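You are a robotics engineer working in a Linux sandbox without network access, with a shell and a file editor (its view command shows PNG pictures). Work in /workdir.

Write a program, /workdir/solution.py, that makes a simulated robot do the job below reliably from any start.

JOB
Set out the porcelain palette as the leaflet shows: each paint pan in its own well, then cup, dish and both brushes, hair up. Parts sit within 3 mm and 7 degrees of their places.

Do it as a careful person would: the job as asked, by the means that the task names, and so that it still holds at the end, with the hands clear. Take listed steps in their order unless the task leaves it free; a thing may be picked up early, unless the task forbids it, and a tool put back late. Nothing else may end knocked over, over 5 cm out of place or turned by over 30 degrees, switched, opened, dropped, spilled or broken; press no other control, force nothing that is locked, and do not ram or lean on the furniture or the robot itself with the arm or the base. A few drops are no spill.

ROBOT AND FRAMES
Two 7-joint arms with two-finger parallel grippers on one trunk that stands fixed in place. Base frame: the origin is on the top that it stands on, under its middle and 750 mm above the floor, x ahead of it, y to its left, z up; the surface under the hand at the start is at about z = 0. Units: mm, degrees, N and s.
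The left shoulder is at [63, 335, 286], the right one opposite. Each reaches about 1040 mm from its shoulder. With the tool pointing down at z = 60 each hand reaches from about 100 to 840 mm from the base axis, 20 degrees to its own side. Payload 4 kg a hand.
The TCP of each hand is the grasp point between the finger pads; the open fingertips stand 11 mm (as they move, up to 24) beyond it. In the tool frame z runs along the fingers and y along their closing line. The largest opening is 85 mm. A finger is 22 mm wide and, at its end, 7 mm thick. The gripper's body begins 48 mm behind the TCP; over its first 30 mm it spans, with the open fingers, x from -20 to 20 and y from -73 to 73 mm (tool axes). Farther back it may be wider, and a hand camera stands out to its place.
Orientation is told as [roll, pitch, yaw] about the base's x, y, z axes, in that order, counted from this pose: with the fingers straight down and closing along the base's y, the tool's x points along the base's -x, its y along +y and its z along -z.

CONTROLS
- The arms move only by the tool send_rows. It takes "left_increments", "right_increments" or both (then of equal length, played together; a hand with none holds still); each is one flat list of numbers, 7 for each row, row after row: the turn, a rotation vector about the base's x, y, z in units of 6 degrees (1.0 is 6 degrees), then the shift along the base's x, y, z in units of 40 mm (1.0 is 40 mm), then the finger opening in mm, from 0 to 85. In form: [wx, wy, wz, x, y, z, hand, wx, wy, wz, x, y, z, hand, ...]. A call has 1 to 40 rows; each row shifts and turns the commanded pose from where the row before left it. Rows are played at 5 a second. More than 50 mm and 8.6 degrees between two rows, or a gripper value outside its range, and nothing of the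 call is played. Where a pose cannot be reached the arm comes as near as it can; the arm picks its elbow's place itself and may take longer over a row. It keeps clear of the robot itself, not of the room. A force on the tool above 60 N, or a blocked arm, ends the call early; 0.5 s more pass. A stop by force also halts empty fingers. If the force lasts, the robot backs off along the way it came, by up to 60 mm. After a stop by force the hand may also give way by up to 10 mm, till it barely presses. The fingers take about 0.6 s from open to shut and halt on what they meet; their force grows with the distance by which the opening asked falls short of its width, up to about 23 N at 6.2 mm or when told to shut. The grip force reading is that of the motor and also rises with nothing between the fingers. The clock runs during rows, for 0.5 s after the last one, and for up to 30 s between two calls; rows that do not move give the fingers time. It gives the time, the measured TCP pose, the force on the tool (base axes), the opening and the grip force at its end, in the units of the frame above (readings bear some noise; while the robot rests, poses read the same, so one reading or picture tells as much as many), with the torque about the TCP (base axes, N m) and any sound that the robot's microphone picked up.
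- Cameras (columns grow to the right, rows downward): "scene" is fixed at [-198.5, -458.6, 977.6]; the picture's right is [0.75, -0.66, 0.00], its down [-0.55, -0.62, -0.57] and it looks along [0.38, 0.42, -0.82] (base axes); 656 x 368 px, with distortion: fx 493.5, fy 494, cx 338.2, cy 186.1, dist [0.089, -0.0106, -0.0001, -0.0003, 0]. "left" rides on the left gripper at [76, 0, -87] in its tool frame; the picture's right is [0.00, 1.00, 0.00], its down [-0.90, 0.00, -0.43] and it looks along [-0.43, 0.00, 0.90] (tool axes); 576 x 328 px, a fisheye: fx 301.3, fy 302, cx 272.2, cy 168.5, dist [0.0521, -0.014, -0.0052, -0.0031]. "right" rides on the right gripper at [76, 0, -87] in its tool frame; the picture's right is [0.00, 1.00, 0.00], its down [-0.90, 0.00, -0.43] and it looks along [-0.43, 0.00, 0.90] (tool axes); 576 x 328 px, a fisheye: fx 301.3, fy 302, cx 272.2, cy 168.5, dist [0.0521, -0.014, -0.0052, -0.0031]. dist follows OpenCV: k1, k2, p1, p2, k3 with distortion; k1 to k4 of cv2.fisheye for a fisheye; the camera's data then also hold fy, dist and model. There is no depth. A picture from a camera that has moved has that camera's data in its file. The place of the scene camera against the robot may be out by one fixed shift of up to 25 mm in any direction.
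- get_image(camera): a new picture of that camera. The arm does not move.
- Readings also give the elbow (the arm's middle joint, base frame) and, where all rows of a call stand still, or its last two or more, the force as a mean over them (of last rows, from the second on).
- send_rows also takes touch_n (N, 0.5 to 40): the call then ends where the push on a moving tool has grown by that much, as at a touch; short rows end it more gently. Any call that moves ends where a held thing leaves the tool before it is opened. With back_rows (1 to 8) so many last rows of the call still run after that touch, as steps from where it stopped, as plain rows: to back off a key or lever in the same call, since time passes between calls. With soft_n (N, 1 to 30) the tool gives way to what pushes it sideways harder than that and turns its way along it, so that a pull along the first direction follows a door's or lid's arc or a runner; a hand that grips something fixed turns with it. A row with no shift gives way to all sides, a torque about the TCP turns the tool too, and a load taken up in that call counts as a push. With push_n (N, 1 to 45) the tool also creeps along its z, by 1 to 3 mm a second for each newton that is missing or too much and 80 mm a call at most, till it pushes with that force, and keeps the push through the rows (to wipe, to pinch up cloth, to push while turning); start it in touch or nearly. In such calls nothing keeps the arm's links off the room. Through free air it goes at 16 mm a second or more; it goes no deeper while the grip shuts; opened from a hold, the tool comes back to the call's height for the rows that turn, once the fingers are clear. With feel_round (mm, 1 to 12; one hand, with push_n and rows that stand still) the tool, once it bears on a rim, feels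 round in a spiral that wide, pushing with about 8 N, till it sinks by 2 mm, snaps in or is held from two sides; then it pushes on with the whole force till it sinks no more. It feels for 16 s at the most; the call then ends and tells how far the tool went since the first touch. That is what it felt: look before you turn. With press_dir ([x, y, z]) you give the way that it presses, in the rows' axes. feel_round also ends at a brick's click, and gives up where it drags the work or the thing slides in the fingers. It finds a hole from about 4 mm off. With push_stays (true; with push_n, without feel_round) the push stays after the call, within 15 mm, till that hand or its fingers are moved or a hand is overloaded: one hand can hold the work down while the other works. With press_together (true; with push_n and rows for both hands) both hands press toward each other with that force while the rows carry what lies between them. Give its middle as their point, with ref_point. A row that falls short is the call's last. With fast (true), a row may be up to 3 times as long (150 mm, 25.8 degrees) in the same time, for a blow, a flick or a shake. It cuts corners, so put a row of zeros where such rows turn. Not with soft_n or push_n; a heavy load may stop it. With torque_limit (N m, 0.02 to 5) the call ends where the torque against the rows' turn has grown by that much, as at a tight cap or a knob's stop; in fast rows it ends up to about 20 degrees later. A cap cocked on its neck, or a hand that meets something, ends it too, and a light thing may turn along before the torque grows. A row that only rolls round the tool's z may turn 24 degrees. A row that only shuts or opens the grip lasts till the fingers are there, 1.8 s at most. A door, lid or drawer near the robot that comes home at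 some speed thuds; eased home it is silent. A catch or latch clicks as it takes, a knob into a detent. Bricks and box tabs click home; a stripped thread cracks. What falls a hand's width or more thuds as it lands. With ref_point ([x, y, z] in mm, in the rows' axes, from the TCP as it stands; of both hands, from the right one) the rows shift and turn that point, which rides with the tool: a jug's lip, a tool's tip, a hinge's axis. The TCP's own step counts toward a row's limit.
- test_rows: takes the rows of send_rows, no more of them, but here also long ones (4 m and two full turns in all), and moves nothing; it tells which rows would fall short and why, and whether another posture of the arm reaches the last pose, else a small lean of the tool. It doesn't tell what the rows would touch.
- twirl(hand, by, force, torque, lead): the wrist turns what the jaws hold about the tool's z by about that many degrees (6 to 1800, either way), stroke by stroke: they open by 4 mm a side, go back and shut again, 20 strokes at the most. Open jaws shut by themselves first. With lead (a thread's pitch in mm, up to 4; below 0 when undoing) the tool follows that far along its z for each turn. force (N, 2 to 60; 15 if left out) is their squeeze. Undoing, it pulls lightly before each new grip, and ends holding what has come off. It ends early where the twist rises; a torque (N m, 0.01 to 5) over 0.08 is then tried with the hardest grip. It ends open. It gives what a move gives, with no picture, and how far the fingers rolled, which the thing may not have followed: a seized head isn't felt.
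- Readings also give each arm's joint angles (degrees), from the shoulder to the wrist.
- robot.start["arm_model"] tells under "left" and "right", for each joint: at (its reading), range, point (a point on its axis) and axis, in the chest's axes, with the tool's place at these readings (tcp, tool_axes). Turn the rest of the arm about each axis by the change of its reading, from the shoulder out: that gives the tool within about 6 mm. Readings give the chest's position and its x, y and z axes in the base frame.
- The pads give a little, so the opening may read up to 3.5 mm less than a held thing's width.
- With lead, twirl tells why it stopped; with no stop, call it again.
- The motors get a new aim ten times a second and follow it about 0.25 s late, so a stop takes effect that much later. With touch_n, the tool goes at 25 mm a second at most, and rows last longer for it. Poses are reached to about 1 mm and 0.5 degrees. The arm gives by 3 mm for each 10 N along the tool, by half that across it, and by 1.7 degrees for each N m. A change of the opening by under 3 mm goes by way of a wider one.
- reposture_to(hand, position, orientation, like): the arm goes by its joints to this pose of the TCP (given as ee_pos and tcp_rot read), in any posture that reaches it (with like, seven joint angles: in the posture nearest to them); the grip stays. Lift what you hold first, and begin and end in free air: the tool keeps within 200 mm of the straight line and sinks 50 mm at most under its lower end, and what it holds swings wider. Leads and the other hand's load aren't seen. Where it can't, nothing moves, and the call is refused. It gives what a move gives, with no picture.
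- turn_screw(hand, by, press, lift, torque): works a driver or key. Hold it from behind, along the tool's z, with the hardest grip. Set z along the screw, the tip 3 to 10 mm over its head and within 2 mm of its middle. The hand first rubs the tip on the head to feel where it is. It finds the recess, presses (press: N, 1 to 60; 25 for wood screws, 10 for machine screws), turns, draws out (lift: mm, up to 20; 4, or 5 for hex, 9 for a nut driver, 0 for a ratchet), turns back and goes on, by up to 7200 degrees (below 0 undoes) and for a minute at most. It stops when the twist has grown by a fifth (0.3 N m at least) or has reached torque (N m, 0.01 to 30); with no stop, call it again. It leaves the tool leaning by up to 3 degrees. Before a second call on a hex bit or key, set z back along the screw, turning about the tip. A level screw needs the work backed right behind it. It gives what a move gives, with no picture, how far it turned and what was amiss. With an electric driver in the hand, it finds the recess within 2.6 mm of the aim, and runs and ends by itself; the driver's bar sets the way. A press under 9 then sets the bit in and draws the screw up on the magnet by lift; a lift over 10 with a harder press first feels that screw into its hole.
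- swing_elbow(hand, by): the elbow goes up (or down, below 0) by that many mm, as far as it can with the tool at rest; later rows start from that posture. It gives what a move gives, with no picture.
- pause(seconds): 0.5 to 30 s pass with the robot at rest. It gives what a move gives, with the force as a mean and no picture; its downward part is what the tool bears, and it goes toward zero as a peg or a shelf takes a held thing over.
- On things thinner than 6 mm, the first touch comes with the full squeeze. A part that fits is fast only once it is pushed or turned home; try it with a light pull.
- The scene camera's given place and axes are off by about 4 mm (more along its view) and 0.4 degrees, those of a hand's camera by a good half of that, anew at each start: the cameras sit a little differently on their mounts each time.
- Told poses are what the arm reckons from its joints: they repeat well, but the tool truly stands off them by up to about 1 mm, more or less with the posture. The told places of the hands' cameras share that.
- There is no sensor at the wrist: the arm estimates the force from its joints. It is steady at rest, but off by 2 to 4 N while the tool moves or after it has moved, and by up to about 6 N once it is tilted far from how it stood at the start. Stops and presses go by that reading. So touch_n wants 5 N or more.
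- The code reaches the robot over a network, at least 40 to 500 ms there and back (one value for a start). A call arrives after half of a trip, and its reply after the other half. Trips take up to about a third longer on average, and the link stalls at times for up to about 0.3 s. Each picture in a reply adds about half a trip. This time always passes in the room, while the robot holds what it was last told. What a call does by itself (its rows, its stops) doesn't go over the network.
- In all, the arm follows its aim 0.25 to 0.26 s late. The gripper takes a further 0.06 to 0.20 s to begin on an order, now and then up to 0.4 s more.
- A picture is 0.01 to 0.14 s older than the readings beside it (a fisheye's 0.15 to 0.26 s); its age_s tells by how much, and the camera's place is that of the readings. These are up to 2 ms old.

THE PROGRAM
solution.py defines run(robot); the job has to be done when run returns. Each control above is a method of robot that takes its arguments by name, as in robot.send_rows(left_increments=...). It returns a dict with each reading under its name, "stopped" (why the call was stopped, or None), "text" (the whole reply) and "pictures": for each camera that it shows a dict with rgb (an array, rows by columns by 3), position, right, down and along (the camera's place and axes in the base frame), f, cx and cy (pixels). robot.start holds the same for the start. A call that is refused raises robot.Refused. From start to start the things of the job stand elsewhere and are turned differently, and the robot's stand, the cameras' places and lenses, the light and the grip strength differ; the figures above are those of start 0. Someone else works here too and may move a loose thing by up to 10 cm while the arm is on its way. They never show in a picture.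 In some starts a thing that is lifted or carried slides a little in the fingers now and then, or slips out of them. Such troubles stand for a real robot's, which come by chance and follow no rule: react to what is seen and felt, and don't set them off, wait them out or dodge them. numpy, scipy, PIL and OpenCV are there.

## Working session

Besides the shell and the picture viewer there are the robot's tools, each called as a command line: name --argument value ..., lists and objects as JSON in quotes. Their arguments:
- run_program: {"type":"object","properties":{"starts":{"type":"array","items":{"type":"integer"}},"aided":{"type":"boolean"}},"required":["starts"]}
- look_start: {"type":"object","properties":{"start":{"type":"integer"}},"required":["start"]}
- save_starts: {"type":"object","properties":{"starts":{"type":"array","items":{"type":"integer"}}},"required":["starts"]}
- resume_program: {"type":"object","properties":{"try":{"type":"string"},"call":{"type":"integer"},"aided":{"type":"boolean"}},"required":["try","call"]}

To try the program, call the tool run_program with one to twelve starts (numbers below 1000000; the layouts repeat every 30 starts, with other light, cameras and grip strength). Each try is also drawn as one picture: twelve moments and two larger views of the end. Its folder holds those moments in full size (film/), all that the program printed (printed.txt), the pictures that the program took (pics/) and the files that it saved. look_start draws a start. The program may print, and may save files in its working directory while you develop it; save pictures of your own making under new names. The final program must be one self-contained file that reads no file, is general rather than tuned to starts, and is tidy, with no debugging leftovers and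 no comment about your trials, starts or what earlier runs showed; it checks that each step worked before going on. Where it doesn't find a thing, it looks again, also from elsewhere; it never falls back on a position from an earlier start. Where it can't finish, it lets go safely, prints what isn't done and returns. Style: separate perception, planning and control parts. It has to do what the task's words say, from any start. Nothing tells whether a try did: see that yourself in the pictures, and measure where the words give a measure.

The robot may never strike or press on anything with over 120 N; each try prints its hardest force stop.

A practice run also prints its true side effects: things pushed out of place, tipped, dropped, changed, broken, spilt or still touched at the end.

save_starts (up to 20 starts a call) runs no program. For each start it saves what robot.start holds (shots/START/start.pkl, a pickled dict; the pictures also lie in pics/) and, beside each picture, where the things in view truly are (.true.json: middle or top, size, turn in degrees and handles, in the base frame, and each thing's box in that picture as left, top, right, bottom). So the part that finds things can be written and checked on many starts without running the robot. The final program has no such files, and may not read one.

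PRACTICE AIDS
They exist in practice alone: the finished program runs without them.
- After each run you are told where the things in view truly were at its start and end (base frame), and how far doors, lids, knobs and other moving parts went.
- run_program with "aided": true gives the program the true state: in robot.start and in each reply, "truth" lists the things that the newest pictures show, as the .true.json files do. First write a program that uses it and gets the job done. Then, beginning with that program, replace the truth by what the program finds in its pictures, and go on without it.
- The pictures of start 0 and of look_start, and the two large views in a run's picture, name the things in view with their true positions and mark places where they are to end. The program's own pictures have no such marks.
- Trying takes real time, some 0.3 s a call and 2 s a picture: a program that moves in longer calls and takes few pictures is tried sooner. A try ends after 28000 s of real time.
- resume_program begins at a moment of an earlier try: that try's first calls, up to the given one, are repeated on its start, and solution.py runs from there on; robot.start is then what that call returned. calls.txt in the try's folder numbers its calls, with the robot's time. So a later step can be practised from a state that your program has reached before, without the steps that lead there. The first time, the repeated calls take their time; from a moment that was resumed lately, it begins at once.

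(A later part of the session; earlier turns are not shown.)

run_program --starts '[112,113,114,115,116,117,118,119,120,121,122,123]'

```text
start 112: the program ran to its end; ended at 692 s after 428 calls; force stops 0; side effects: none; picture: runs/034_start112/film.png
truly, at the start (base frame, mm): porcelain palette middle [374.0, -15.0, 23.0], turned -96.0 degrees; yellow paint pan middle [462.0, -185.0, 8.0], turned 80.0 degrees; orange paint pan middle [506.0, 21.0, 8.0], turned -20.0 degrees; red paint pan middle [163.0, -18.0, 8.0], turned -164.0 degrees; pink paint pan middle [489.0, 160.0, 8.0], turned 79.0 degrees; purple paint pan middle [383.0, 262.0, 8.0], turned 155.0 degrees; blue paint pan middle [386.0, -217.0, 8.0], turned -63.0 degrees; teal paint pan middle [226.0, 39.0, 8.0], turned -175.0 degrees; green paint pan middle [207.0, -94.0, 8.0], turned -65.0 degrees; ochre paint pan middle [243.0, -255.0, 8.0], turned -131.0 degrees; brown paint pan middle [303.0, -222.0, 8.0], turned -116.0 degrees; grey paint pan middle [375.0, 193.0, 8.0], turned 176.0 degrees; black paint pan middle [527.0, 266.0, 8.0], turned 20.0 degrees; water cup middle [207.0, 128.0, 25.0], turned -158.0 degrees; mixing dish middle [117.0, 189.0, 10.0], turned 126.0 degrees; red mop brush middle [299.0, -411.0, 20.0], turned -56.0 degrees
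truly, at the end (base frame, mm): porcelain palette middle [374.0, -15.0, 23.0], turned -96.0 degrees; yellow paint pan middle [376.0, 88.0, 17.0], turned 84.0 degrees; orange paint pan middle [372.0, 47.0, 17.0], turned -96.0 degrees; red paint pan middle [367.0, 6.0, 17.0], turned -97.0 degrees; pink paint pan middle [363.0, -35.0, 17.0], turned 84.0 degrees; purple paint pan middle [359.0, -76.0, 17.0], turned 84.0 degrees; blue paint pan middle [354.0, -117.0, 17.0], turned -96.0 degrees; teal paint pan middle [326.0, 93.0, 17.0], turned -96.0 degrees; green paint pan middle [321.0, 52.0, 17.0], turned -96.0 degrees; ochre paint pan middle [316.0, 11.0, 17.0], turned -96.0 degrees; brown paint pan middle [312.0, -30.0, 17.0], turned -97.0 degrees; grey paint pan middle [308.0, -70.0, 17.0], turned -96.0 degrees; black paint pan middle [303.0, -111.0, 17.0], turned 84.0 degrees; water cup middle [435.0, 70.0, 35.0], turned -164.0 degrees; mixing dish middle [426.0, -3.0, 20.0], turned 174.0 degrees; red mop brush middle [419.0, -76.0, 105.0], turned -150.0 degrees
orange pan: the fingers closed to 0.0 mm
The palette is set out.

start 113: the program ran to its end; ended at 754 s after 456 calls; force stops 0; side effects: none; picture: runs/034_start113/film.png
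truly, at the start (base frame, mm): porcelain palette middle [412.0, 79.0, 23.0], turned -93.0 degrees; yellow paint pan middle [284.0, -104.0, 8.0], turned 95.0 degrees; orange paint pan middle [384.0, 263.0, 8.0], turned -84.0 degrees; red paint pan middle [278.0, -13.0, 8.0], turned -131.0 degrees; pink paint pan middle [209.0, 244.0, 8.0], turned 51.0 degrees; purple paint pan middle [523.0, 318.0, 8.0], turned 57.0 degrees; blue paint pan middle [232.0, 145.0, 8.0], turned -21.0 degrees; teal paint pan middle [444.0, 317.0, 8.0], turned 62.0 degrees; green paint pan middle [294.0, -404.0, 8.0], turned -156.0 degrees; ochre paint pan middle [381.0, -158.0, 8.0], turned -172.0 degrees; brown paint pan middle [176.0, -54.0, 8.0], turned 90.0 degrees; grey paint pan middle [110.0, 399.0, 8.0], turned -33.0 degrees; black paint pan middle [318.0, 415.0, 8.0], turned -3.0 degrees; water cup middle [457.0, 437.0, 25.0], turned -36.0 degrees; mixing dish middle [300.0, 329.0, 10.0], turned -4.0 degrees; red mop brush middle [370.0, -284.0, 20.0], turned -58.0 degrees
truly, at the end (base frame, mm): porcelain palette middle [412.0, 79.0, 23.0], turned -93.0 degrees; yellow paint pan middle [408.0, 182.0, 17.0], turned 88.0 degrees; orange paint pan middle [407.0, 140.0, 17.0], turned -93.0 degrees; red paint pan middle [405.0, 99.0, 17.0], turned -93.0 degrees; pink paint pan middle [402.0, 59.0, 17.0], turned 87.0 degrees; purple paint pan middle [401.0, 18.0, 17.0], turned 88.0 degrees; blue paint pan middle [399.0, -23.0, 17.0], turned -93.0 degrees; teal paint pan middle [358.0, 184.0, 17.0], turned 87.0 degrees; green paint pan middle [356.0, 143.0, 17.0], turned -93.0 degrees; ochre paint pan middle [353.0, 102.0, 17.0], turned -93.0 degrees; brown paint pan middle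 [351.0, 62.0, 17.0], turned 87.0 degrees; grey paint pan middle [350.0, 20.0, 17.0], turned 87.0 degrees; black paint pan middle [348.0, -20.0, 17.0], turned -93.0 degrees; water cup middle [468.0, 168.0, 35.0], turned -38.0 degrees; mixing dish middle [465.0, 95.0, 20.0], turned -3.0 degrees; red mop brush middle [461.0, 21.0, 105.0], turned -135.0 degrees
The palette is set out.

start 114: the program ran to its end; ended at 739 s after 422 calls; force stops 0; side effects: none; picture: runs/034_start114/film.png
truly, at the start (base frame, mm): porcelain palette middle [377.0, -92.0, 23.0], turned 7.0 degrees; yellow paint pan middle [374.0, -252.0, 8.0], turned -65.0 degrees; orange paint pan middle [240.0, 289.0, 8.0], turned -172.0 degrees; red paint pan middle [223.0, -333.0, 8.0], turned -179.0 degrees; pink paint pan middle [205.0, -134.0, 8.0], turned -28.0 degrees; purple paint pan middle [413.0, 249.0, 8.0], turned -55.0 degrees; blue paint pan middle [467.0, -242.0, 8.0], turned -165.0 degrees; teal paint pan middle [338.0, 278.0, 8.0], turned -128.0 degrees; green paint pan middle [187.0, -432.0, 8.0], turned 1.0 degrees; ochre paint pan middle [177.0, -65.0, 8.0], turned -68.0 degrees; brown paint pan middle [139.0, 12.0, 8.0], turned 148.0 degrees; grey paint pan middle [436.0, 157.0, 8.0], turned 103.0 degrees; black paint pan middle [462.0, 377.0, 8.0], turned 141.0 degrees; water cup middle [323.0, 90.0, 25.0], turned -157.0 degrees; mixing dish middle [203.0, 148.0, 10.0], turned -9.0 degrees; red mop brush middle [494.0, -399.0, 20.0], turned -57.0 degrees
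truly, at the end (base frame, mm): porcelain palette middle [377.0, -92.0, 23.0], turned 7.0 degrees; yellow paint pan middle [276.0, -112.0, 17.0], turned 7.0 degrees; orange paint pan middle [318.0, -108.0, 17.0], turned -173.0 degrees; red paint pan middle [358.0, -102.0, 17.0], turned -173.0 degrees; pink paint pan middle [399.0, -98.0, 17.0], turned 7.0 degrees; purple paint pan middle [440.0, -93.0, 17.0], turned -173.0 degrees; blue paint pan middle [480.0, -88.0, 17.0], turned -173.0 degrees; teal paint pan middle [283.0, -163.0, 17.0], turned -173.0 degrees; green paint pan middle [324.0, -158.0, 17.0], turned 7.0 degrees; ochre paint pan middle [364.0, -154.0, 17.0], turned 7.0 degrees; brown paint pan middle [405.0, -149.0, 17.0], turned -173.0 degrees; grey paint pan middle [446.0, -143.0, 17.0], turned -173.0 degrees; black paint pan middle [487.0, -139.0, 17.0], turned 7.0 degrees; water cup middle [280.0, -52.0, 35.0], turned -150.0 degrees; mixing dish middle [354.0, -43.0, 20.0], turned 7.0 degrees; red mop brush middle [427.0, -34.0, 105.0], turned -150.0 degrees
yellow pan: the fingers closed to 0.0 mm
The palette is set out.

start 115: the program ran to its end; ended at 725 s after 460 calls; force stops 0; side effects: none; picture: runs/034_start115/film.png
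truly, at the start (base frame, mm): porcelain palette middle [340.0, -6.0, 23.0], turned -84.0 degrees; yellow paint pan middle [245.0, -262.0, 8.0], turned -7.0 degrees; orange paint pan middle [355.0, 188.0, 8.0], turned 6.0 degrees; red paint pan middle [146.0, -119.0, 8.0], turned 39.0 degrees; pink paint pan middle [154.0, -56.0, 8.0], turned -31.0 degrees; purple paint pan middle [291.0, 290.0, 8.0], turned -119.0 degrees; blue paint pan middle [440.0, -221.0, 8.0], turned -7.0 degrees; teal paint pan middle [167.0, 35.0, 8.0], turned 148.0 degrees; green paint pan middle [431.0, -473.0, 8.0], turned -145.0 degrees; ochre paint pan middle [287.0, -257.0, 8.0], turned 177.0 degrees; brown paint pan middle [250.0, -182.0, 8.0], turned 17.0 degrees; grey paint pan middle [129.0, 258.0, 8.0], turned -115.0 degrees; black paint pan middle [216.0, 330.0, 8.0], turned -40.0 degrees; water cup middle [349.0, 465.0, 25.0], turned 70.0 degrees; mixing dish middle [114.0, 126.0, 10.0], turned 141.0 degrees; red mop brush middle [335.0, -366.0, 20.0], turned -88.0 degrees
truly, at the end (base frame, mm): porcelain palette middle [340.0, -6.0, 23.0], turned -84.0 degrees; yellow paint pan middle [321.0, 94.0, 17.0], turned 96.0 degrees; orange paint pan middle [325.0, 54.0, 17.0], turned 96.0 degrees; red paint pan middle [329.0, 13.0, 17.0], turned 96.0 degrees; pink paint pan middle [333.0, -28.0, 17.0], turned -84.0 degrees; purple paint pan middle [338.0, -68.0, 17.0], turned -84.0 degrees; blue paint pan middle [342.0, -109.0, 17.0], turned -83.0 degrees; teal paint pan middle [269.0, 89.0, 17.0], turned 96.0 degrees; green paint pan middle [274.0, 49.0, 17.0], turned -83.0 degrees; ochre paint pan middle [279.0, 7.0, 17.0], turned -84.0 degrees; brown paint pan middle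 [283.0, -33.0, 17.0], turned 96.0 degrees; grey paint pan middle [287.0, -74.0, 17.0], turned -84.0 degrees; black paint pan middle [291.0, -114.0, 17.0], turned -83.0 degrees; water cup middle [381.0, 91.0, 35.0], turned 76.0 degrees; mixing dish middle [389.0, 17.0, 20.0], turned 96.0 degrees; red mop brush middle [397.0, -57.0, 105.0], turned -150.0 degrees
The palette is set out.

start 116: the program ran to its end; ended at 901 s after 499 calls; force stops 0; side effects: none; picture: runs/034_start116/film.png
truly, at the start (base frame, mm): porcelain palette middle [332.0, -38.0, 23.0], turned -94.0 degrees; yellow paint pan middle [345.0, -260.0, 8.0], turned -33.0 degrees; orange paint pan middle [452.0, 254.0, 8.0], turned -51.0 degrees; red paint pan middle [136.0, -184.0, 8.0], turned -12.0 degrees; pink paint pan middle [221.0, 187.0, 8.0], turned 78.0 degrees; purple paint pan middle [243.0, 402.0, 8.0], turned -98.0 degrees; blue paint pan middle [158.0, 11.0, 8.0], turned -99.0 degrees; teal paint pan middle [424.0, 366.0, 8.0], turned 128.0 degrees; green paint pan middle [190.0, -100.0, 8.0], turned -129.0 degrees; ochre paint pan middle [482.0, -75.0, 8.0], turned -160.0 degrees; brown paint pan middle [390.0, -211.0, 8.0], turned -85.0 degrees; grey paint pan middle [360.0, 336.0, 8.0], turned 133.0 degrees; black paint pan middle [507.0, 209.0, 8.0], turned -101.0 degrees; water cup middle [378.0, 255.0, 25.0], turned -178.0 degrees; mixing dish middle [488.0, 146.0, 10.0], turned -88.0 degrees; red mop brush middle [271.0, -441.0, 20.0], turned -70.0 degrees
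truly, at the end (base frame, mm): porcelain palette middle [332.0, -38.0, 23.0], turned -94.0 degrees; yellow paint pan middle [332.0, 65.0, 17.0], turned -94.0 degrees; orange paint pan middle [328.0, 25.0, 17.0], turned -94.0 degrees; red paint pan middle [325.0, -17.0, 17.0], turned -94.0 degrees; pink paint pan middle [322.0, -57.0, 17.0], turned 86.0 degrees; purple paint pan middle [319.0, -98.0, 17.0], turned -94.0 degrees; blue paint pan middle [316.0, -139.0, 17.0], turned -94.0 degrees; teal paint pan middle [281.0, 70.0, 17.0], turned 85.0 degrees; green paint pan middle [277.0, 29.0, 17.0], turned -95.0 degrees; ochre paint pan middle [275.0, -12.0, 17.0], turned -94.0 degrees; brown paint pan middle [271.0, -53.0, 17.0], turned -94.0 degrees; grey paint pan middle [268.0, -94.0, 17.0], turned 85.0 degrees; black paint pan middle [265.0, -135.0, 17.0], turned -94.0 degrees; water cup middle [390.0, 51.0, 35.0], turned 178.0 degrees; mixing dish middle [385.0, -24.0, 20.0], turned -94.0 degrees; red mop brush middle [379.0, -97.0, 105.0], turned -150.0 degrees
The palette is set out.

start 117: the program ran to its end; ended at 914 s after 537 calls; force stops 0; side effects: none; picture: runs/034_start117/film.png
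truly, at the start (base frame, mm): porcelain palette middle [239.0, 22.0, 23.0], turned -24.0 degrees; yellow paint pan middle [460.0, 160.0, 8.0], turned -138.0 degrees; orange paint pan middle [358.0, 474.0, 8.0], turned -80.0 degrees; red paint pan middle [515.0, -296.0, 8.0], turned -170.0 degrees; pink paint pan middle [345.0, 277.0, 8.0], turned 126.0 degrees; purple paint pan middle [384.0, 212.0, 8.0], turned 104.0 degrees; blue paint pan middle [370.0, -178.0, 8.0], turned 78.0 degrees; teal paint pan middle [281.0, 301.0, 8.0], turned 48.0 degrees; green paint pan middle [441.0, -155.0, 8.0], turned 17.0 degrees; ochre paint pan middle [449.0, 19.0, 8.0], turned -149.0 degrees; brown paint pan middle [215.0, -386.0, 8.0], turned 92.0 degrees; grey paint pan middle [258.0, 216.0, 8.0], turned -2.0 degrees; black paint pan middle [332.0, 221.0, 8.0], turned 68.0 degrees; water cup middle [390.0, 349.0, 25.0], turned -148.0 degrees; mixing dish middle [519.0, 383.0, 10.0], turned 34.0 degrees; red mop brush middle [282.0, -312.0, 20.0], turned -91.0 degrees
truly, at the end (base frame, mm): porcelain palette middle [239.0, 22.0, 23.0], turned -24.0 degrees; yellow paint pan middle [142.0, 55.0, 17.0], turned 157.0 degrees; orange paint pan middle [180.0, 40.0, 17.0], turned 156.0 degrees; red paint pan middle [217.0, 23.0, 17.0], turned 156.0 degrees; pink paint pan middle [255.0, 7.0, 17.0], turned 156.0 degrees; purple paint pan middle [292.0, -10.0, 17.0], turned 157.0 degrees; blue paint pan middle [329.0, -27.0, 17.0], turned 156.0 degrees; teal paint pan middle [121.0, 9.0, 17.0], turned -24.0 degrees; green paint pan middle [159.0, -7.0, 17.0], turned -24.0 degrees; ochre paint pan middle [196.0, -24.0, 17.0], turned 156.0 degrees; brown paint pan middle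 [234.0, -40.0, 17.0], turned 156.0 degrees; grey paint pan middle [272.0, -57.0, 17.0], turned -24.0 degrees; black paint pan middle [309.0, -73.0, 17.0], turned 156.0 degrees; water cup middle [176.0, 107.0, 35.0], turned -142.0 degrees; mixing dish middle [244.0, 76.0, 20.0], turned 67.0 degrees; red mop brush middle [311.0, 47.0, 105.0], turned -120.0 degrees
The palette is set out.

start 118: the program ran to its end; ended at 738 s after 467 calls; force stops 0; side effects: none; picture: runs/034_start118/film.png
truly, at the start (base frame, mm): porcelain palette middle [321.0, 170.0, 23.0], turned -87.0 degrees; yellow paint pan middle [372.0, -5.0, 8.0], turned 27.0 degrees; orange paint pan middle [180.0, 230.0, 8.0], turned 141.0 degrees; red paint pan middle [351.0, -112.0, 8.0], turned -61.0 degrees; pink paint pan middle [217.0, 417.0, 8.0], turned -161.0 degrees; purple paint pan middle [450.0, 235.0, 8.0], turned 159.0 degrees; blue paint pan middle [178.0, 158.0, 8.0], turned -175.0 degrees; teal paint pan middle [361.0, 365.0, 8.0], turned 151.0 degrees; green paint pan middle [98.0, 68.0, 8.0], turned -21.0 degrees; ochre paint pan middle [170.0, -177.0, 8.0], turned -81.0 degrees; brown paint pan middle [278.0, -45.0, 8.0], turned 27.0 degrees; grey paint pan middle [292.0, 456.0, 8.0], turned 74.0 degrees; black paint pan middle [163.0, 381.0, 8.0], turned 101.0 degrees; water cup middle [480.0, 544.0, 25.0], turned -157.0 degrees; mixing dish middle [389.0, 470.0, 10.0], turned -52.0 degrees; red mop brush middle [303.0, -221.0, 20.0], turned -92.0 degrees
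truly, at the end (base frame, mm): porcelain palette middle [321.0, 170.0, 23.0], turned -87.0 degrees; yellow paint pan middle [308.0, 272.0, 17.0], turned 93.0 degrees; orange paint pan middle [310.0, 231.0, 17.0], turned 93.0 degrees; red paint pan middle [312.0, 190.0, 17.0], turned -87.0 degrees; pink paint pan middle [314.0, 149.0, 17.0], turned 93.0 degrees; purple paint pan middle [316.0, 108.0, 17.0], turned 93.0 degrees; blue paint pan middle [318.0, 67.0, 17.0], turned 93.0 degrees; teal paint pan middle [257.0, 270.0, 17.0], turned 93.0 degrees; green paint pan middle [259.0, 229.0, 17.0], turned -87.0 degrees; ochre paint pan middle [261.0, 188.0, 17.0], turned -87.0 degrees; brown paint pan middle [263.0, 147.0, 17.0], turned -87.0 degrees; grey paint pan middle [264.0, 106.0, 17.0], turned 93.0 degrees; black paint pan middle [267.0, 65.0, 17.0], turned -88.0 degrees; water cup middle [369.0, 265.0, 35.0], turned -154.0 degrees; mixing dish middle [372.0, 191.0, 20.0], turned -88.0 degrees; red mop brush middle [375.0, 117.0, 105.0], turned -105.0 degrees
black brush: it slipped from the fingers
The palette is set out.

start 119: the program ran to its end; ended at 755 s after 477 calls; force stops 0; side effects: none; picture: runs/034_start119/film.png
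truly, at the start (base frame, mm): porcelain palette middle [284.0, 40.0, 23.0], turned 98.0 degrees; yellow paint pan middle [502.0, -424.0, 8.0], turned -31.0 degrees; orange paint pan middle [289.0, 254.0, 8.0], turned -82.0 degrees; red paint pan middle [437.0, -40.0, 8.0], turned -175.0 degrees; pink paint pan middle [601.0, 348.0, 8.0], turned -10.0 degrees; purple paint pan middle [173.0, 451.0, 8.0], turned 113.0 degrees; blue paint pan middle [426.0, -92.0, 8.0], turned -93.0 degrees; teal paint pan middle [56.0, 252.0, 8.0], turned 143.0 degrees; green paint pan middle [153.0, -165.0, 8.0], turned 18.0 degrees; ochre paint pan middle [306.0, -196.0, 8.0], turned 6.0 degrees; brown paint pan middle [542.0, -235.0, 8.0], turned -88.0 degrees; grey paint pan middle [462.0, 95.0, 8.0], turned -24.0 degrees; black paint pan middle [138.0, 251.0, 8.0], turned 56.0 degrees; water cup middle [337.0, 476.0, 25.0], turned 137.0 degrees; mixing dish middle [425.0, 268.0, 10.0], turned 116.0 degrees; red mop brush middle [322.0, -352.0, 20.0], turned -83.0 degrees
truly, at the end (base frame, mm): porcelain palette middle [284.0, 40.0, 23.0], turned 98.0 degrees; yellow paint pan middle [308.0, -60.0, 17.0], turned -82.0 degrees; orange paint pan middle [302.0, -20.0, 17.0], turned -82.0 degrees; red paint pan middle [295.0, 21.0, 17.0], turned 98.0 degrees; pink paint pan middle [290.0, 62.0, 17.0], turned -81.0 degrees; purple paint pan middle [284.0, 102.0, 17.0], turned 98.0 degrees; blue paint pan middle [277.0, 142.0, 17.0], turned -82.0 degrees; teal paint pan middle [358.0, -53.0, 17.0], turned -82.0 degrees; green paint pan middle [352.0, -12.0, 17.0], turned 98.0 degrees; ochre paint pan middle [346.0, 28.0, 17.0], turned 99.0 degrees; brown paint pan middle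 [340.0, 69.0, 17.0], turned -82.0 degrees; grey paint pan middle [334.0, 110.0, 17.0], turned -82.0 degrees; black paint pan middle [328.0, 150.0, 17.0], turned 98.0 degrees; water cup middle [246.0, -59.0, 35.0], turned 129.0 degrees; mixing dish middle [235.0, 14.0, 20.0], turned 98.0 degrees; red mop brush middle [225.0, 88.0, 105.0], turned -119.0 degrees
black pan: the fingers met something on their way down
The palette is set out.

start 120: the program ran to its end; ended at 788 s after 446 calls; force stops 0; side effects: none; picture: runs/034_start120/film.png
truly, at the start (base frame, mm): porcelain palette middle [374.0, -24.0, 23.0], turned 75.0 degrees; yellow paint pan middle [134.0, -196.0, 8.0], turned -58.0 degrees; orange paint pan middle [180.0, 78.0, 8.0], turned 158.0 degrees; red paint pan middle [224.0, -80.0, 8.0], turned 33.0 degrees; pink paint pan middle [434.0, 258.0, 8.0], turned 6.0 degrees; purple paint pan middle [272.0, 207.0, 8.0], turned -92.0 degrees; blue paint pan middle [357.0, -258.0, 8.0], turned -115.0 degrees; teal paint pan middle [396.0, 193.0, 8.0], turned 62.0 degrees; green paint pan middle [443.0, -467.0, 8.0], turned 114.0 degrees; ochre paint pan middle [224.0, -169.0, 8.0], turned 96.0 degrees; brown paint pan middle [439.0, -212.0, 8.0], turned 144.0 degrees; grey paint pan middle [449.0, 154.0, 8.0], turned 91.0 degrees; black paint pan middle [76.0, 241.0, 8.0], turned -14.0 degrees; water cup middle [431.0, 393.0, 25.0], turned 83.0 degrees; mixing dish middle [326.0, 269.0, 10.0], turned 39.0 degrees; red mop brush middle [360.0, -406.0, 20.0], turned -98.0 degrees
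truly, at the end (base frame, mm): porcelain palette middle [374.0, -24.0, 23.0], turned 75.0 degrees; yellow paint pan middle [356.0, -126.0, 17.0], turned -104.0 degrees; orange paint pan middle [367.0, -86.0, 17.0], turned 75.0 degrees; red paint pan middle [376.0, -46.0, 17.0], turned 75.0 degrees; pink paint pan middle [387.0, -7.0, 17.0], turned 75.0 degrees; purple paint pan middle [398.0, 33.0, 17.0], turned -105.0 degrees; blue paint pan middle [408.0, 73.0, 17.0], turned -105.0 degrees; teal paint pan middle [406.0, -138.0, 17.0], turned 75.0 degrees; green paint pan middle [416.0, -99.0, 17.0], turned 75.0 degrees; ochre paint pan middle [426.0, -59.0, 17.0], turned 75.0 degrees; brown paint pan middle [436.0, -20.0, 17.0], turned 75.0 degrees; grey paint pan middle [447.0, 20.0, 17.0], turned 75.0 degrees; black paint pan middle [457.0, 60.0, 17.0], turned 75.0 degrees; water cup middle [301.0, -101.0, 35.0], turned 83.0 degrees; mixing dish middle [320.0, -29.0, 20.0], turned 75.0 degrees; red mop brush middle [338.0, 43.0, 105.0], turned -121.0 degrees
The palette is set out.

start 121: the program ran to its end; ended at 911 s after 475 calls; force stops 0; side effects: none; picture: runs/034_start121/film.png
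truly, at the start (base frame, mm): porcelain palette middle [387.0, 159.0, 23.0], turned 88.0 degrees; yellow paint pan middle [347.0, -239.0, 8.0], turned -150.0 degrees; orange paint pan middle [251.0, 259.0, 8.0], turned -137.0 degrees; red paint pan middle [246.0, 120.0, 8.0], turned 25.0 degrees; pink paint pan middle [216.0, 422.0, 8.0], turned -36.0 degrees; purple paint pan middle [430.0, 578.0, 8.0], turned 10.0 degrees; blue paint pan middle [174.0, -28.0, 8.0], turned 172.0 degrees; teal paint pan middle [191.0, 204.0, 8.0], turned -159.0 degrees; green paint pan middle [220.0, -22.0, 8.0], turned -84.0 degrees; ochre paint pan middle [309.0, -112.0, 8.0], turned -120.0 degrees; brown paint pan middle [366.0, -84.0, 8.0], turned -125.0 degrees; grey paint pan middle [351.0, 460.0, 8.0], turned 5.0 degrees; black paint pan middle [472.0, 353.0, 8.0], turned 167.0 degrees; water cup middle [585.0, 497.0, 25.0], turned 74.0 degrees; mixing dish middle [374.0, 384.0, 10.0], turned 41.0 degrees; red mop brush middle [477.0, -236.0, 20.0], turned -81.0 degrees
truly, at the end (base frame, mm): porcelain palette middle [387.0, 159.0, 23.0], turned 88.0 degrees; yellow paint pan middle [392.0, 56.0, 17.0], turned -92.0 degrees; orange paint pan middle [394.0, 98.0, 17.0], turned -91.0 degrees; red paint pan middle [395.0, 138.0, 17.0], turned -92.0 degrees; pink paint pan middle [396.0, 180.0, 17.0], turned -92.0 degrees; purple paint pan middle [397.0, 220.0, 17.0], turned -92.0 degrees; blue paint pan middle [399.0, 261.0, 17.0], turned -91.0 degrees; teal paint pan middle [444.0, 55.0, 17.0], turned 88.0 degrees; green paint pan middle [445.0, 96.0, 17.0], turned -91.0 degrees; ochre paint pan middle [446.0, 137.0, 17.0], turned -91.0 degrees; brown paint pan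 middle [447.0, 178.0, 17.0], turned -91.0 degrees; grey paint pan middle [448.0, 219.0, 17.0], turned -91.0 degrees; black paint pan middle [450.0, 260.0, 17.0], turned 89.0 degrees; water cup middle [333.0, 69.0, 35.0], turned 72.0 degrees; mixing dish middle [336.0, 143.0, 20.0], turned -2.0 degrees; red mop brush middle [338.0, 216.0, 105.0], turned -91.0 degrees
yellow pan: it isn't where it was seen
yellow pan: it isn't where it was seen
yellow pan: it isn't where it was seen
blue pan: it slipped from the fingers
red brush: close up, it has another colour
red brush: it isn't where it was seen
The palette is set out.

start 122: the program ran to its end; ended at 817 s after 523 calls; force stops 0; side effects: none; picture: runs/034_start122/film.png
truly, at the start (base frame, mm): porcelain palette middle [377.0, 69.0, 23.0], turned -89.0 degrees; yellow paint pan middle [329.0, -145.0, 8.0], turned 16.0 degrees; orange paint pan middle [437.0, 410.0, 8.0], turned 81.0 degrees; red paint pan middle [271.0, -122.0, 8.0], turned 19.0 degrees; pink paint pan middle [327.0, 264.0, 8.0], turned 25.0 degrees; purple paint pan middle [118.0, 191.0, 8.0], turned -104.0 degrees; blue paint pan middle [254.0, 107.0, 8.0], turned 4.0 degrees; teal paint pan middle [214.0, 184.0, 8.0], turned -34.0 degrees; green paint pan middle [126.0, -146.0, 8.0], turned 74.0 degrees; ochre paint pan middle [438.0, -169.0, 8.0], turned 20.0 degrees; brown paint pan middle [349.0, -447.0, 8.0], turned 74.0 degrees; grey paint pan middle [351.0, 416.0, 8.0], turned -33.0 degrees; black paint pan middle [193.0, 116.0, 8.0], turned -42.0 degrees; water cup middle [408.0, 250.0, 25.0], turned 112.0 degrees; mixing dish middle [426.0, 544.0, 10.0], turned 171.0 degrees; red mop brush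 middle [243.0, -321.0, 20.0], turned -80.0 degrees
truly, at the end (base frame, mm): porcelain palette middle [377.0, 69.0, 23.0], turned -89.0 degrees; yellow paint pan middle [367.0, 171.0, 17.0], turned 91.0 degrees; orange paint pan middle [367.0, 130.0, 17.0], turned 91.0 degrees; red paint pan middle [368.0, 89.0, 17.0], turned 91.0 degrees; pink paint pan middle [369.0, 48.0, 17.0], turned -90.0 degrees; purple paint pan middle [369.0, 7.0, 17.0], turned -89.0 degrees; blue paint pan middle [369.0, -34.0, 17.0], turned -89.0 degrees; teal paint pan middle [316.0, 170.0, 17.0], turned -89.0 degrees; green paint pan middle [317.0, 129.0, 17.0], turned 90.0 degrees; ochre paint pan middle [317.0, 88.0, 17.0], turned 91.0 degrees; brown paint pan middle [317.0, 48.0, 17.0], turned 91.0 degrees; grey paint pan middle [318.0, 6.0, 17.0], turned -89.0 degrees; black paint pan middle [319.0, -34.0, 17.0], turned -89.0 degrees; water cup middle [428.0, 162.0, 35.0], turned 112.0 degrees; mixing dish middle [429.0, 87.0, 20.0], turned 91.0 degrees; red mop brush middle [429.0, 14.0, 105.0], turned -134.0 degrees
The palette is set out.

start 123: the program ran to its end; ended at 980 s after 553 calls; force stops 0; side effects: none; picture: runs/034_start123/film.png
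truly, at the start (base frame, mm): porcelain palette middle [388.0, 62.0, 23.0], turned -91.0 degrees; yellow paint pan middle [264.0, -421.0, 8.0], turned -7.0 degrees; orange paint pan middle [223.0, 62.0, 8.0], turned 54.0 degrees; red paint pan middle [302.0, -147.0, 8.0], turned 118.0 degrees; pink paint pan middle [252.0, 164.0, 8.0], turned -9.0 degrees; purple paint pan middle [138.0, 327.0, 8.0], turned -95.0 degrees; blue paint pan middle [384.0, -198.0, 8.0], turned 154.0 degrees; teal paint pan middle [227.0, -22.0, 8.0], turned -50.0 degrees; green paint pan middle [456.0, -293.0, 8.0], turned 105.0 degrees; ochre paint pan middle [464.0, -125.0, 8.0], turned 108.0 degrees; brown paint pan middle [182.0, -113.0, 8.0], turned -173.0 degrees; grey paint pan middle [412.0, 320.0, 8.0], turned -68.0 degrees; black paint pan middle [546.0, 248.0, 8.0], turned 31.0 degrees; water cup middle [450.0, 384.0, 25.0], turned -71.0 degrees; mixing dish middle [187.0, 217.0, 10.0], turned -108.0 degrees; red mop brush middle [262.0, -311.0, 20.0], turned -95.0 degrees
truly, at the end (base frame, mm): porcelain palette middle [388.0, 62.0, 23.0], turned -91.0 degrees; yellow paint pan middle [381.0, 164.0, 17.0], turned 88.0 degrees; orange paint pan middle [381.0, 123.0, 17.0], turned 89.0 degrees; red paint pan middle [380.0, 82.0, 17.0], turned 89.0 degrees; pink paint pan middle [379.0, 41.0, 17.0], turned -91.0 degrees; purple paint pan middle [378.0, 1.0, 17.0], turned -92.0 degrees; blue paint pan middle [376.0, -41.0, 17.0], turned 89.0 degrees; teal paint pan middle [330.0, 166.0, 17.0], turned -91.0 degrees; green paint pan middle [329.0, 124.0, 17.0], turned 89.0 degrees; ochre paint pan middle [329.0, 83.0, 17.0], turned 89.0 degrees; brown paint pan middle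 [328.0, 43.0, 17.0], turned -91.0 degrees; grey paint pan middle [327.0, 1.0, 17.0], turned -91.0 degrees; black paint pan middle [326.0, -39.0, 17.0], turned -91.0 degrees; water cup middle [442.0, 152.0, 35.0], turned -74.0 degrees; mixing dish middle [439.0, 79.0, 20.0], turned -91.0 degrees; red mop brush middle [438.0, 5.0, 105.0], turned -134.0 degrees
The palette is set out.
```

```bash
cd /workdir && cp solution.py dev/frozen_v2.py && cat dev/measure.py && cat dev/brushes.py | head -60; ls runs/034_start121 runs/034_start121/pics | head -30
```

```text
import sys,numpy as np
# per start: number | palette x y yaw | 12 pans x y z yaw | cup x y z | dish x y z yaw | red brush x y z
seats=[(41*(i%6-2.5),-8.5-51*(i//6),17) for i in range(12)]+[(-92,51.5,35),(-18,51.5,20),(56,51.5,105)]
for line in sys.stdin:
    if not line.strip(): continue
    f=[np.array(p.split(),float) for p in line.split('|')]; n=int(f[0][0]); px,py,pw=f[1]; T=f[2:]; assert len(T)==15,(n,len(T))
    def offs(w,dx=0,dy=0):
        c,s=np.cos(np.radians(w)),np.sin(np.radians(w))
        return np.array([t[:3]-(px+dx+c*x-s*y,py+dy+s*x+c*y,z) for t,(x,y,z) in zip(T,seats)])
    w=min(pw+np.linspace(-.5,.5,21),key=lambda w:(offs(w)[:14]**2).sum())  # the told turn is rounded to a degree
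    d=np.linalg.norm(offs(w),axis=1)
    yaw=max([abs((t[3]-w+90)%180-90) for t in T[:12]]+[abs((T[13][3]-w+45)%90-45)])
    print(n,'pans %.1f cup %.1f dish %.1f red brush %.1f mm; turn %.1f deg'%(d[:12].max(),*d[12:],yaw),'OK' if d.max()<3 and yaw<7 else 'FAIL')
# brushes.py RUN "start x y yaw" ... : measures both brushes in the last pictures of unaided runs
from lib import *
run=sys.argv[1]; tiles=[]
for spec in sys.argv[2:]:
    n,x,y,w=spec.split(); P=flat_pose(float(x),float(y),0,float(w))
    files=[f for f in sorted(glob.glob(f'/workdir/runs/{run}_start{n}/pics/*.png'),key=lambda f:int(f.split('/')[-1].split('_')[0])) if 'scene' not in f][-22:]
    res={b:[] for b in BRUSH_NAMES}
    for f in files:
        v=view(f,opening=85)
        if gap_between(v.pose,P)>480: continue
        scr=socket_boxes(P)+[SEATS[k][0].box(P@SEATS[k][1],2) for k in ('cup','dish',*BRUSH_NAMES)]
        for op in (85,17):
            v.fingers=finger_boxes(v.tool,op)
            fp=fit_pose(v,partial(palette_shape,list(SEATS)),P,(6,6,5,0.6,0.6,2),(16,10,5,3,2),scr)
            if fp.support>0.6 and fp.agreeing>120: break
        else: continue
        for b in BRUSH_NAMES:
            seat=fp.pose@SEATS[b][1]; aside=unit(np.cross(Z,v.eye-place_of(seat)))
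            fits=[fit_pose(v,brush_shape,tipped(seat,place_of(seat),np.cross(Z,aside)*a),(0.5,0.5,4,1.5,1.5,0.01),(10,6,4,2.5),socket_boxes(fp.pose)) for a in (0,-2.2,2.2)]
            ft=max(fits,key=lambda f:f.agreeing)
            if ft.agreeing>=36 and ft.support>0.7:
                off=carry(inverse(seat)@ft.pose,Z*89)-Z*89
                res[b].append((float(np.linalg.norm(off[:2])),float(off[2]),tilt_of(inverse(seat)@ft.pose),f,v,seat))
    print(n,*[f"| {b}: {len(r)} views, middle off {np.median([e[0] for e in r]):.1f} mm (last {r[-1][0]:.1f}), z {np.median([e[1] for e in r]):+.1f}, lean {np.median([e[2] for e in r]):.1f}" if r else f'| {b}: none' for b,r in res.items()])
    if res['black brush']:
        e=res['black brush'][-1]; im=draw(e[4],carry(e[5],[Z*h for h in (30,89,124.6,148,178)]),1,col=(0,255,0)); cv2.putText(im,n,(5,18),0,0.6,(0,255,255),2); tiles.append(im)
tiles+=[tiles[0]*0]*(-len(tiles)%3); cv2.imwrite('/workdir/view/a.png',np.vstack([np.hstack(tiles[i:i+3]) for i in range(0,len(tiles),3)]))
runs/034_start121:
calls.txt
film
film.png
pics
printed.txt
solution.py

runs/034_start121/pics:
000_left.json
000_left.png
000_right.json
000_right.png
000_scene.json
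000_scene.png
008_left.json
008_left.png
010_left.json
010_left.png
013_left.json
013_left.png
016_left.json
016_left.png
018_left.json
018_left.png
023_right.json
023_right.png
025_right.json
025_right.png
028_right.json
```

```bash
cd /workdir && cat > dev/m034.txt <<'EOF'
112|374 -15 -96|376 88 17 84|372 47 17 -96|367 6 17 -97|363 -35 17 84|359 -76 17 84|354 -117 17 -96|326 93 17 -96|321 52 17 -96|316 11 17 -96|312 -30 17 -97|308 -70 17 -96|303 -111 17 84|435 70 35|426 -3 20 174|419 -76 105
113|412 79 -93|408 182 17 88|407 140 17 -93|405 99 17 -93|402 59 17 87|401 18 17 88|399 -23 17 -93|358 184 17 87|356 143 17 -93|353 102 17 -93|351 62 17 87|350 20 17 87|348 -20 17 -93|468 168 35|465 95 20 -3|461 21 105
114|377 -92 7|276 -112 17 7|318 -108 17 -173|358 -102 17 -173|399 -98 17 7|440 -93 17 -173|480 -88 17 -173|283 -163 17 -173|324 -158 17 7|364 -154 17 7|405 -149 17 -173|446 -143 17 -173|487 -139 17 7|280 -52 35|354 -43 20 7|427 -34 105
115|340 -6 -84|321 94 17 96|325 54 17 96|329 13 17 96|333 -28 17 -84|338 -68 17 -84|342 -109 17 -83|269 89 17 96|274 49 17 -83|279 7 17 -84|283 -33 17 96|287 -74 17 -84|291 -114 17 -83|381 91 35|389 17 20 96|397 -57 105
116|332 -38 -94|332 65 17 -94|328 25 17 -94|325 -17 17 -94|322 -57 17 86|319 -98 17 -94|316 -139 17 -94|281 70 17 85|277 29 17 -95|275 -12 17 -94|271 -53 17 -94|268 -94 17 85|265 -135 17 -94|390 51 35|385 -24 20 -94|379 -97 105
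117|239 22 -24|142 55 17 157|180 40 17 156|217 23 17 156|255 7 17 156|292 -10 17 157|329 -27 17 156|121 9 17 -24|159 -7 17 -24|196 -24 17 156|234 -40 17 156|272 -57 17 -24|309 -73 17 156|176 107 35|244 76 20 67|311 47 105
118|321 170 -87|308 272 17 93|310 231 17 93|312 190 17 -87|314 149 17 93|316 108 17 93|318 67 17 93|257 270 17 93|259 229 17 -87|261 188 17 -87|263 147 17 -87|264 106 17 93|267 65 17 -88|369 265 35|372 191 20 -88|375 117 105
119|284 40 98|308 -60 17 -82|302 -20 17 -82|295 21 17 98|290 62 17 -81|284 102 17 98|277 142 17 -82|358 -53 17 -82|352 -12 17 98|346 28 17 99|340 69 17 -82|334 110 17 -82|328 150 17 98|246 -59 35|235 14 20 98|225 88 105
120|374 -24 75|356 -126 17 -104|367 -86 17 75|376 -46 17 75|387 -7 17 75|398 33 17 -105|408 73 17 -105|406 -138 17 75|416 -99 17 75|426 -59 17 75|436 -20 17 75|447 20 17 75|457 60 17 75|301 -101 35|320 -29 20 75|338 43 105
121|387 159 88|392 56 17 -92|394 98 17 -91|395 138 17 -92|396 180 17 -92|397 220 17 -92|399 261 17 -91|444 55 17 88|445 96 17 -91|446 137 17 -91|447 178 17 -91|448 219 17 -91|450 260 17 89|333 69 35|336 143 20 -2|338 216 105
122|377 69 -89|367 171 17 91|367 130 17 91|368 89 17 91|369 48 17 -90|369 7 17 -89|369 -34 17 -89|316 170 17 -89|317 129 17 90|317 88 17 91|317 48 17 91|318 6 17 -89|319 -34 17 -89|428 162 35|429 87 20 91|429 14 105
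123|388 62 -91|381 164 17 88|381 123 17 89|380 82 17 89|379 41 17 -91|378 1 17 -92|376 -41 17 89|330 166 17 -91|329 124 17 89|329 83 17 89|328 43 17 -91|327 1 17 -91|326 -39 17 -91|442 152 35|439 79 20 -91|438 5 105
EOF
python3 dev/measure.py < dev/m034.txt; cd dev && python3 brushes.py 034 "112 374 -15 -96" "113 412 79 -93" "114 377 -92 7" "115 340 -6 -84" "116 332 -38 -94" "117 239 22 -24" "118 321 170 -87" "119 284 40 98" "120 374 -24 75" "121 387 159 88" "122 377 69 -89" "123 388 62 -91"
```

```text
112 pans 1.2 cup 1.0 dish 1.2 red brush 0.3 mm; turn 0.9 deg OK
113 pans 1.0 cup 0.4 dish 0.9 red brush 0.5 mm; turn 0.8 deg OK
114 pans 1.1 cup 0.6 dish 1.1 red brush 0.7 mm; turn 0.1 deg OK
115 pans 1.1 cup 0.3 dish 0.5 red brush 0.9 mm; turn 0.8 deg OK
116 pans 1.2 cup 1.4 dish 0.3 red brush 0.9 mm; turn 0.5 deg OK
117 pans 1.2 cup 0.9 dish 0.8 red brush 0.5 mm; turn 0.8 deg OK
118 pans 0.8 cup 1.1 dish 0.7 red brush 0.6 mm; turn 0.7 deg OK
119 pans 0.8 cup 0.7 dish 0.9 red brush 0.2 mm; turn 0.6 deg OK
120 pans 1.1 cup 1.0 dish 0.7 red brush 0.3 mm; turn 0.6 deg OK
121 pans 0.8 cup 0.5 dish 1.1 red brush 1.0 mm; turn 0.7 deg OK
122 pans 0.9 cup 0.8 dish 1.0 red brush 0.4 mm; turn 0.8 deg OK
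123 pans 1.5 cup 1.1 dish 0.9 red brush 0.3 mm; turn 0.8 deg OK
112 | red brush: 4 views, middle off 1.9 mm (last 0.4), z +1.3, lean 0.8 | black brush: 3 views, middle off 1.1 mm (last 0.6), z +0.7, lean 0.6
113 | red brush: 3 views, middle off 0.7 mm (last 0.7), z -0.2, lean 0.5 | black brush: 2 views, middle off 0.4 mm (last 0.5), z -0.1, lean 0.2
114 | red brush: 5 views, middle off 1.1 mm (last 0.7), z -0.4, lean 0.6 | black brush: 3 views, middle off 0.3 mm (last 0.2), z -0.2, lean 0.3
115 | red brush: 6 views, middle off 0.8 mm (last 1.2), z -0.7, lean 0.5 | black brush: 5 views, middle off 1.0 mm (last 0.7), z -0.5, lean 0.7
116 | red brush: 6 views, middle off 1.5 mm (last 0.7), z -0.2, lean 0.8 | black brush: 6 views, middle off 1.0 mm (last 3.5), z +0.0, lean 0.6
117 | red brush: 7 views, middle off 0.5 mm (last 0.5), z +0.4, lean 0.4 | black brush: 4 views, middle off 2.1 mm (last 4.9), z +0.9, lean 1.2
118 | red brush: 5 views, middle off 0.6 mm (last 0.5), z -0.5, lean 0.4 | black brush: 2 views, middle off 1.5 mm (last 1.1), z -1.5, lean 0.9
119 | red brush: 5 views, middle off 0.5 mm (last 0.3), z +0.3, lean 0.3 | black brush: 3 views, middle off 0.7 mm (last 1.2), z +0.4, lean 0.5
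120 | red brush: 7 views, middle off 0.7 mm (last 1.1), z +0.1, lean 0.4 | black brush: 3 views, middle off 1.1 mm (last 0.3), z -0.1, lean 0.6
121 | red brush: 4 views, middle off 0.5 mm (last 0.2), z +0.5, lean 0.2 | black brush: 2 views, middle off 0.5 mm (last 0.4), z +0.3, lean 0.3
122 | red brush: 4 views, middle off 1.4 mm (last 1.8), z -0.7, lean 0.9 | black brush: 4 views, middle off 1.2 mm (last 1.2), z -0.6, lean 0.7
123 | red brush: 5 views, middle off 1.0 mm (last 1.6), z -0.9, lean 0.6 | black brush: 3 views, middle off 1.5 mm (last 1.5), z +0.1, lean 1.0
```

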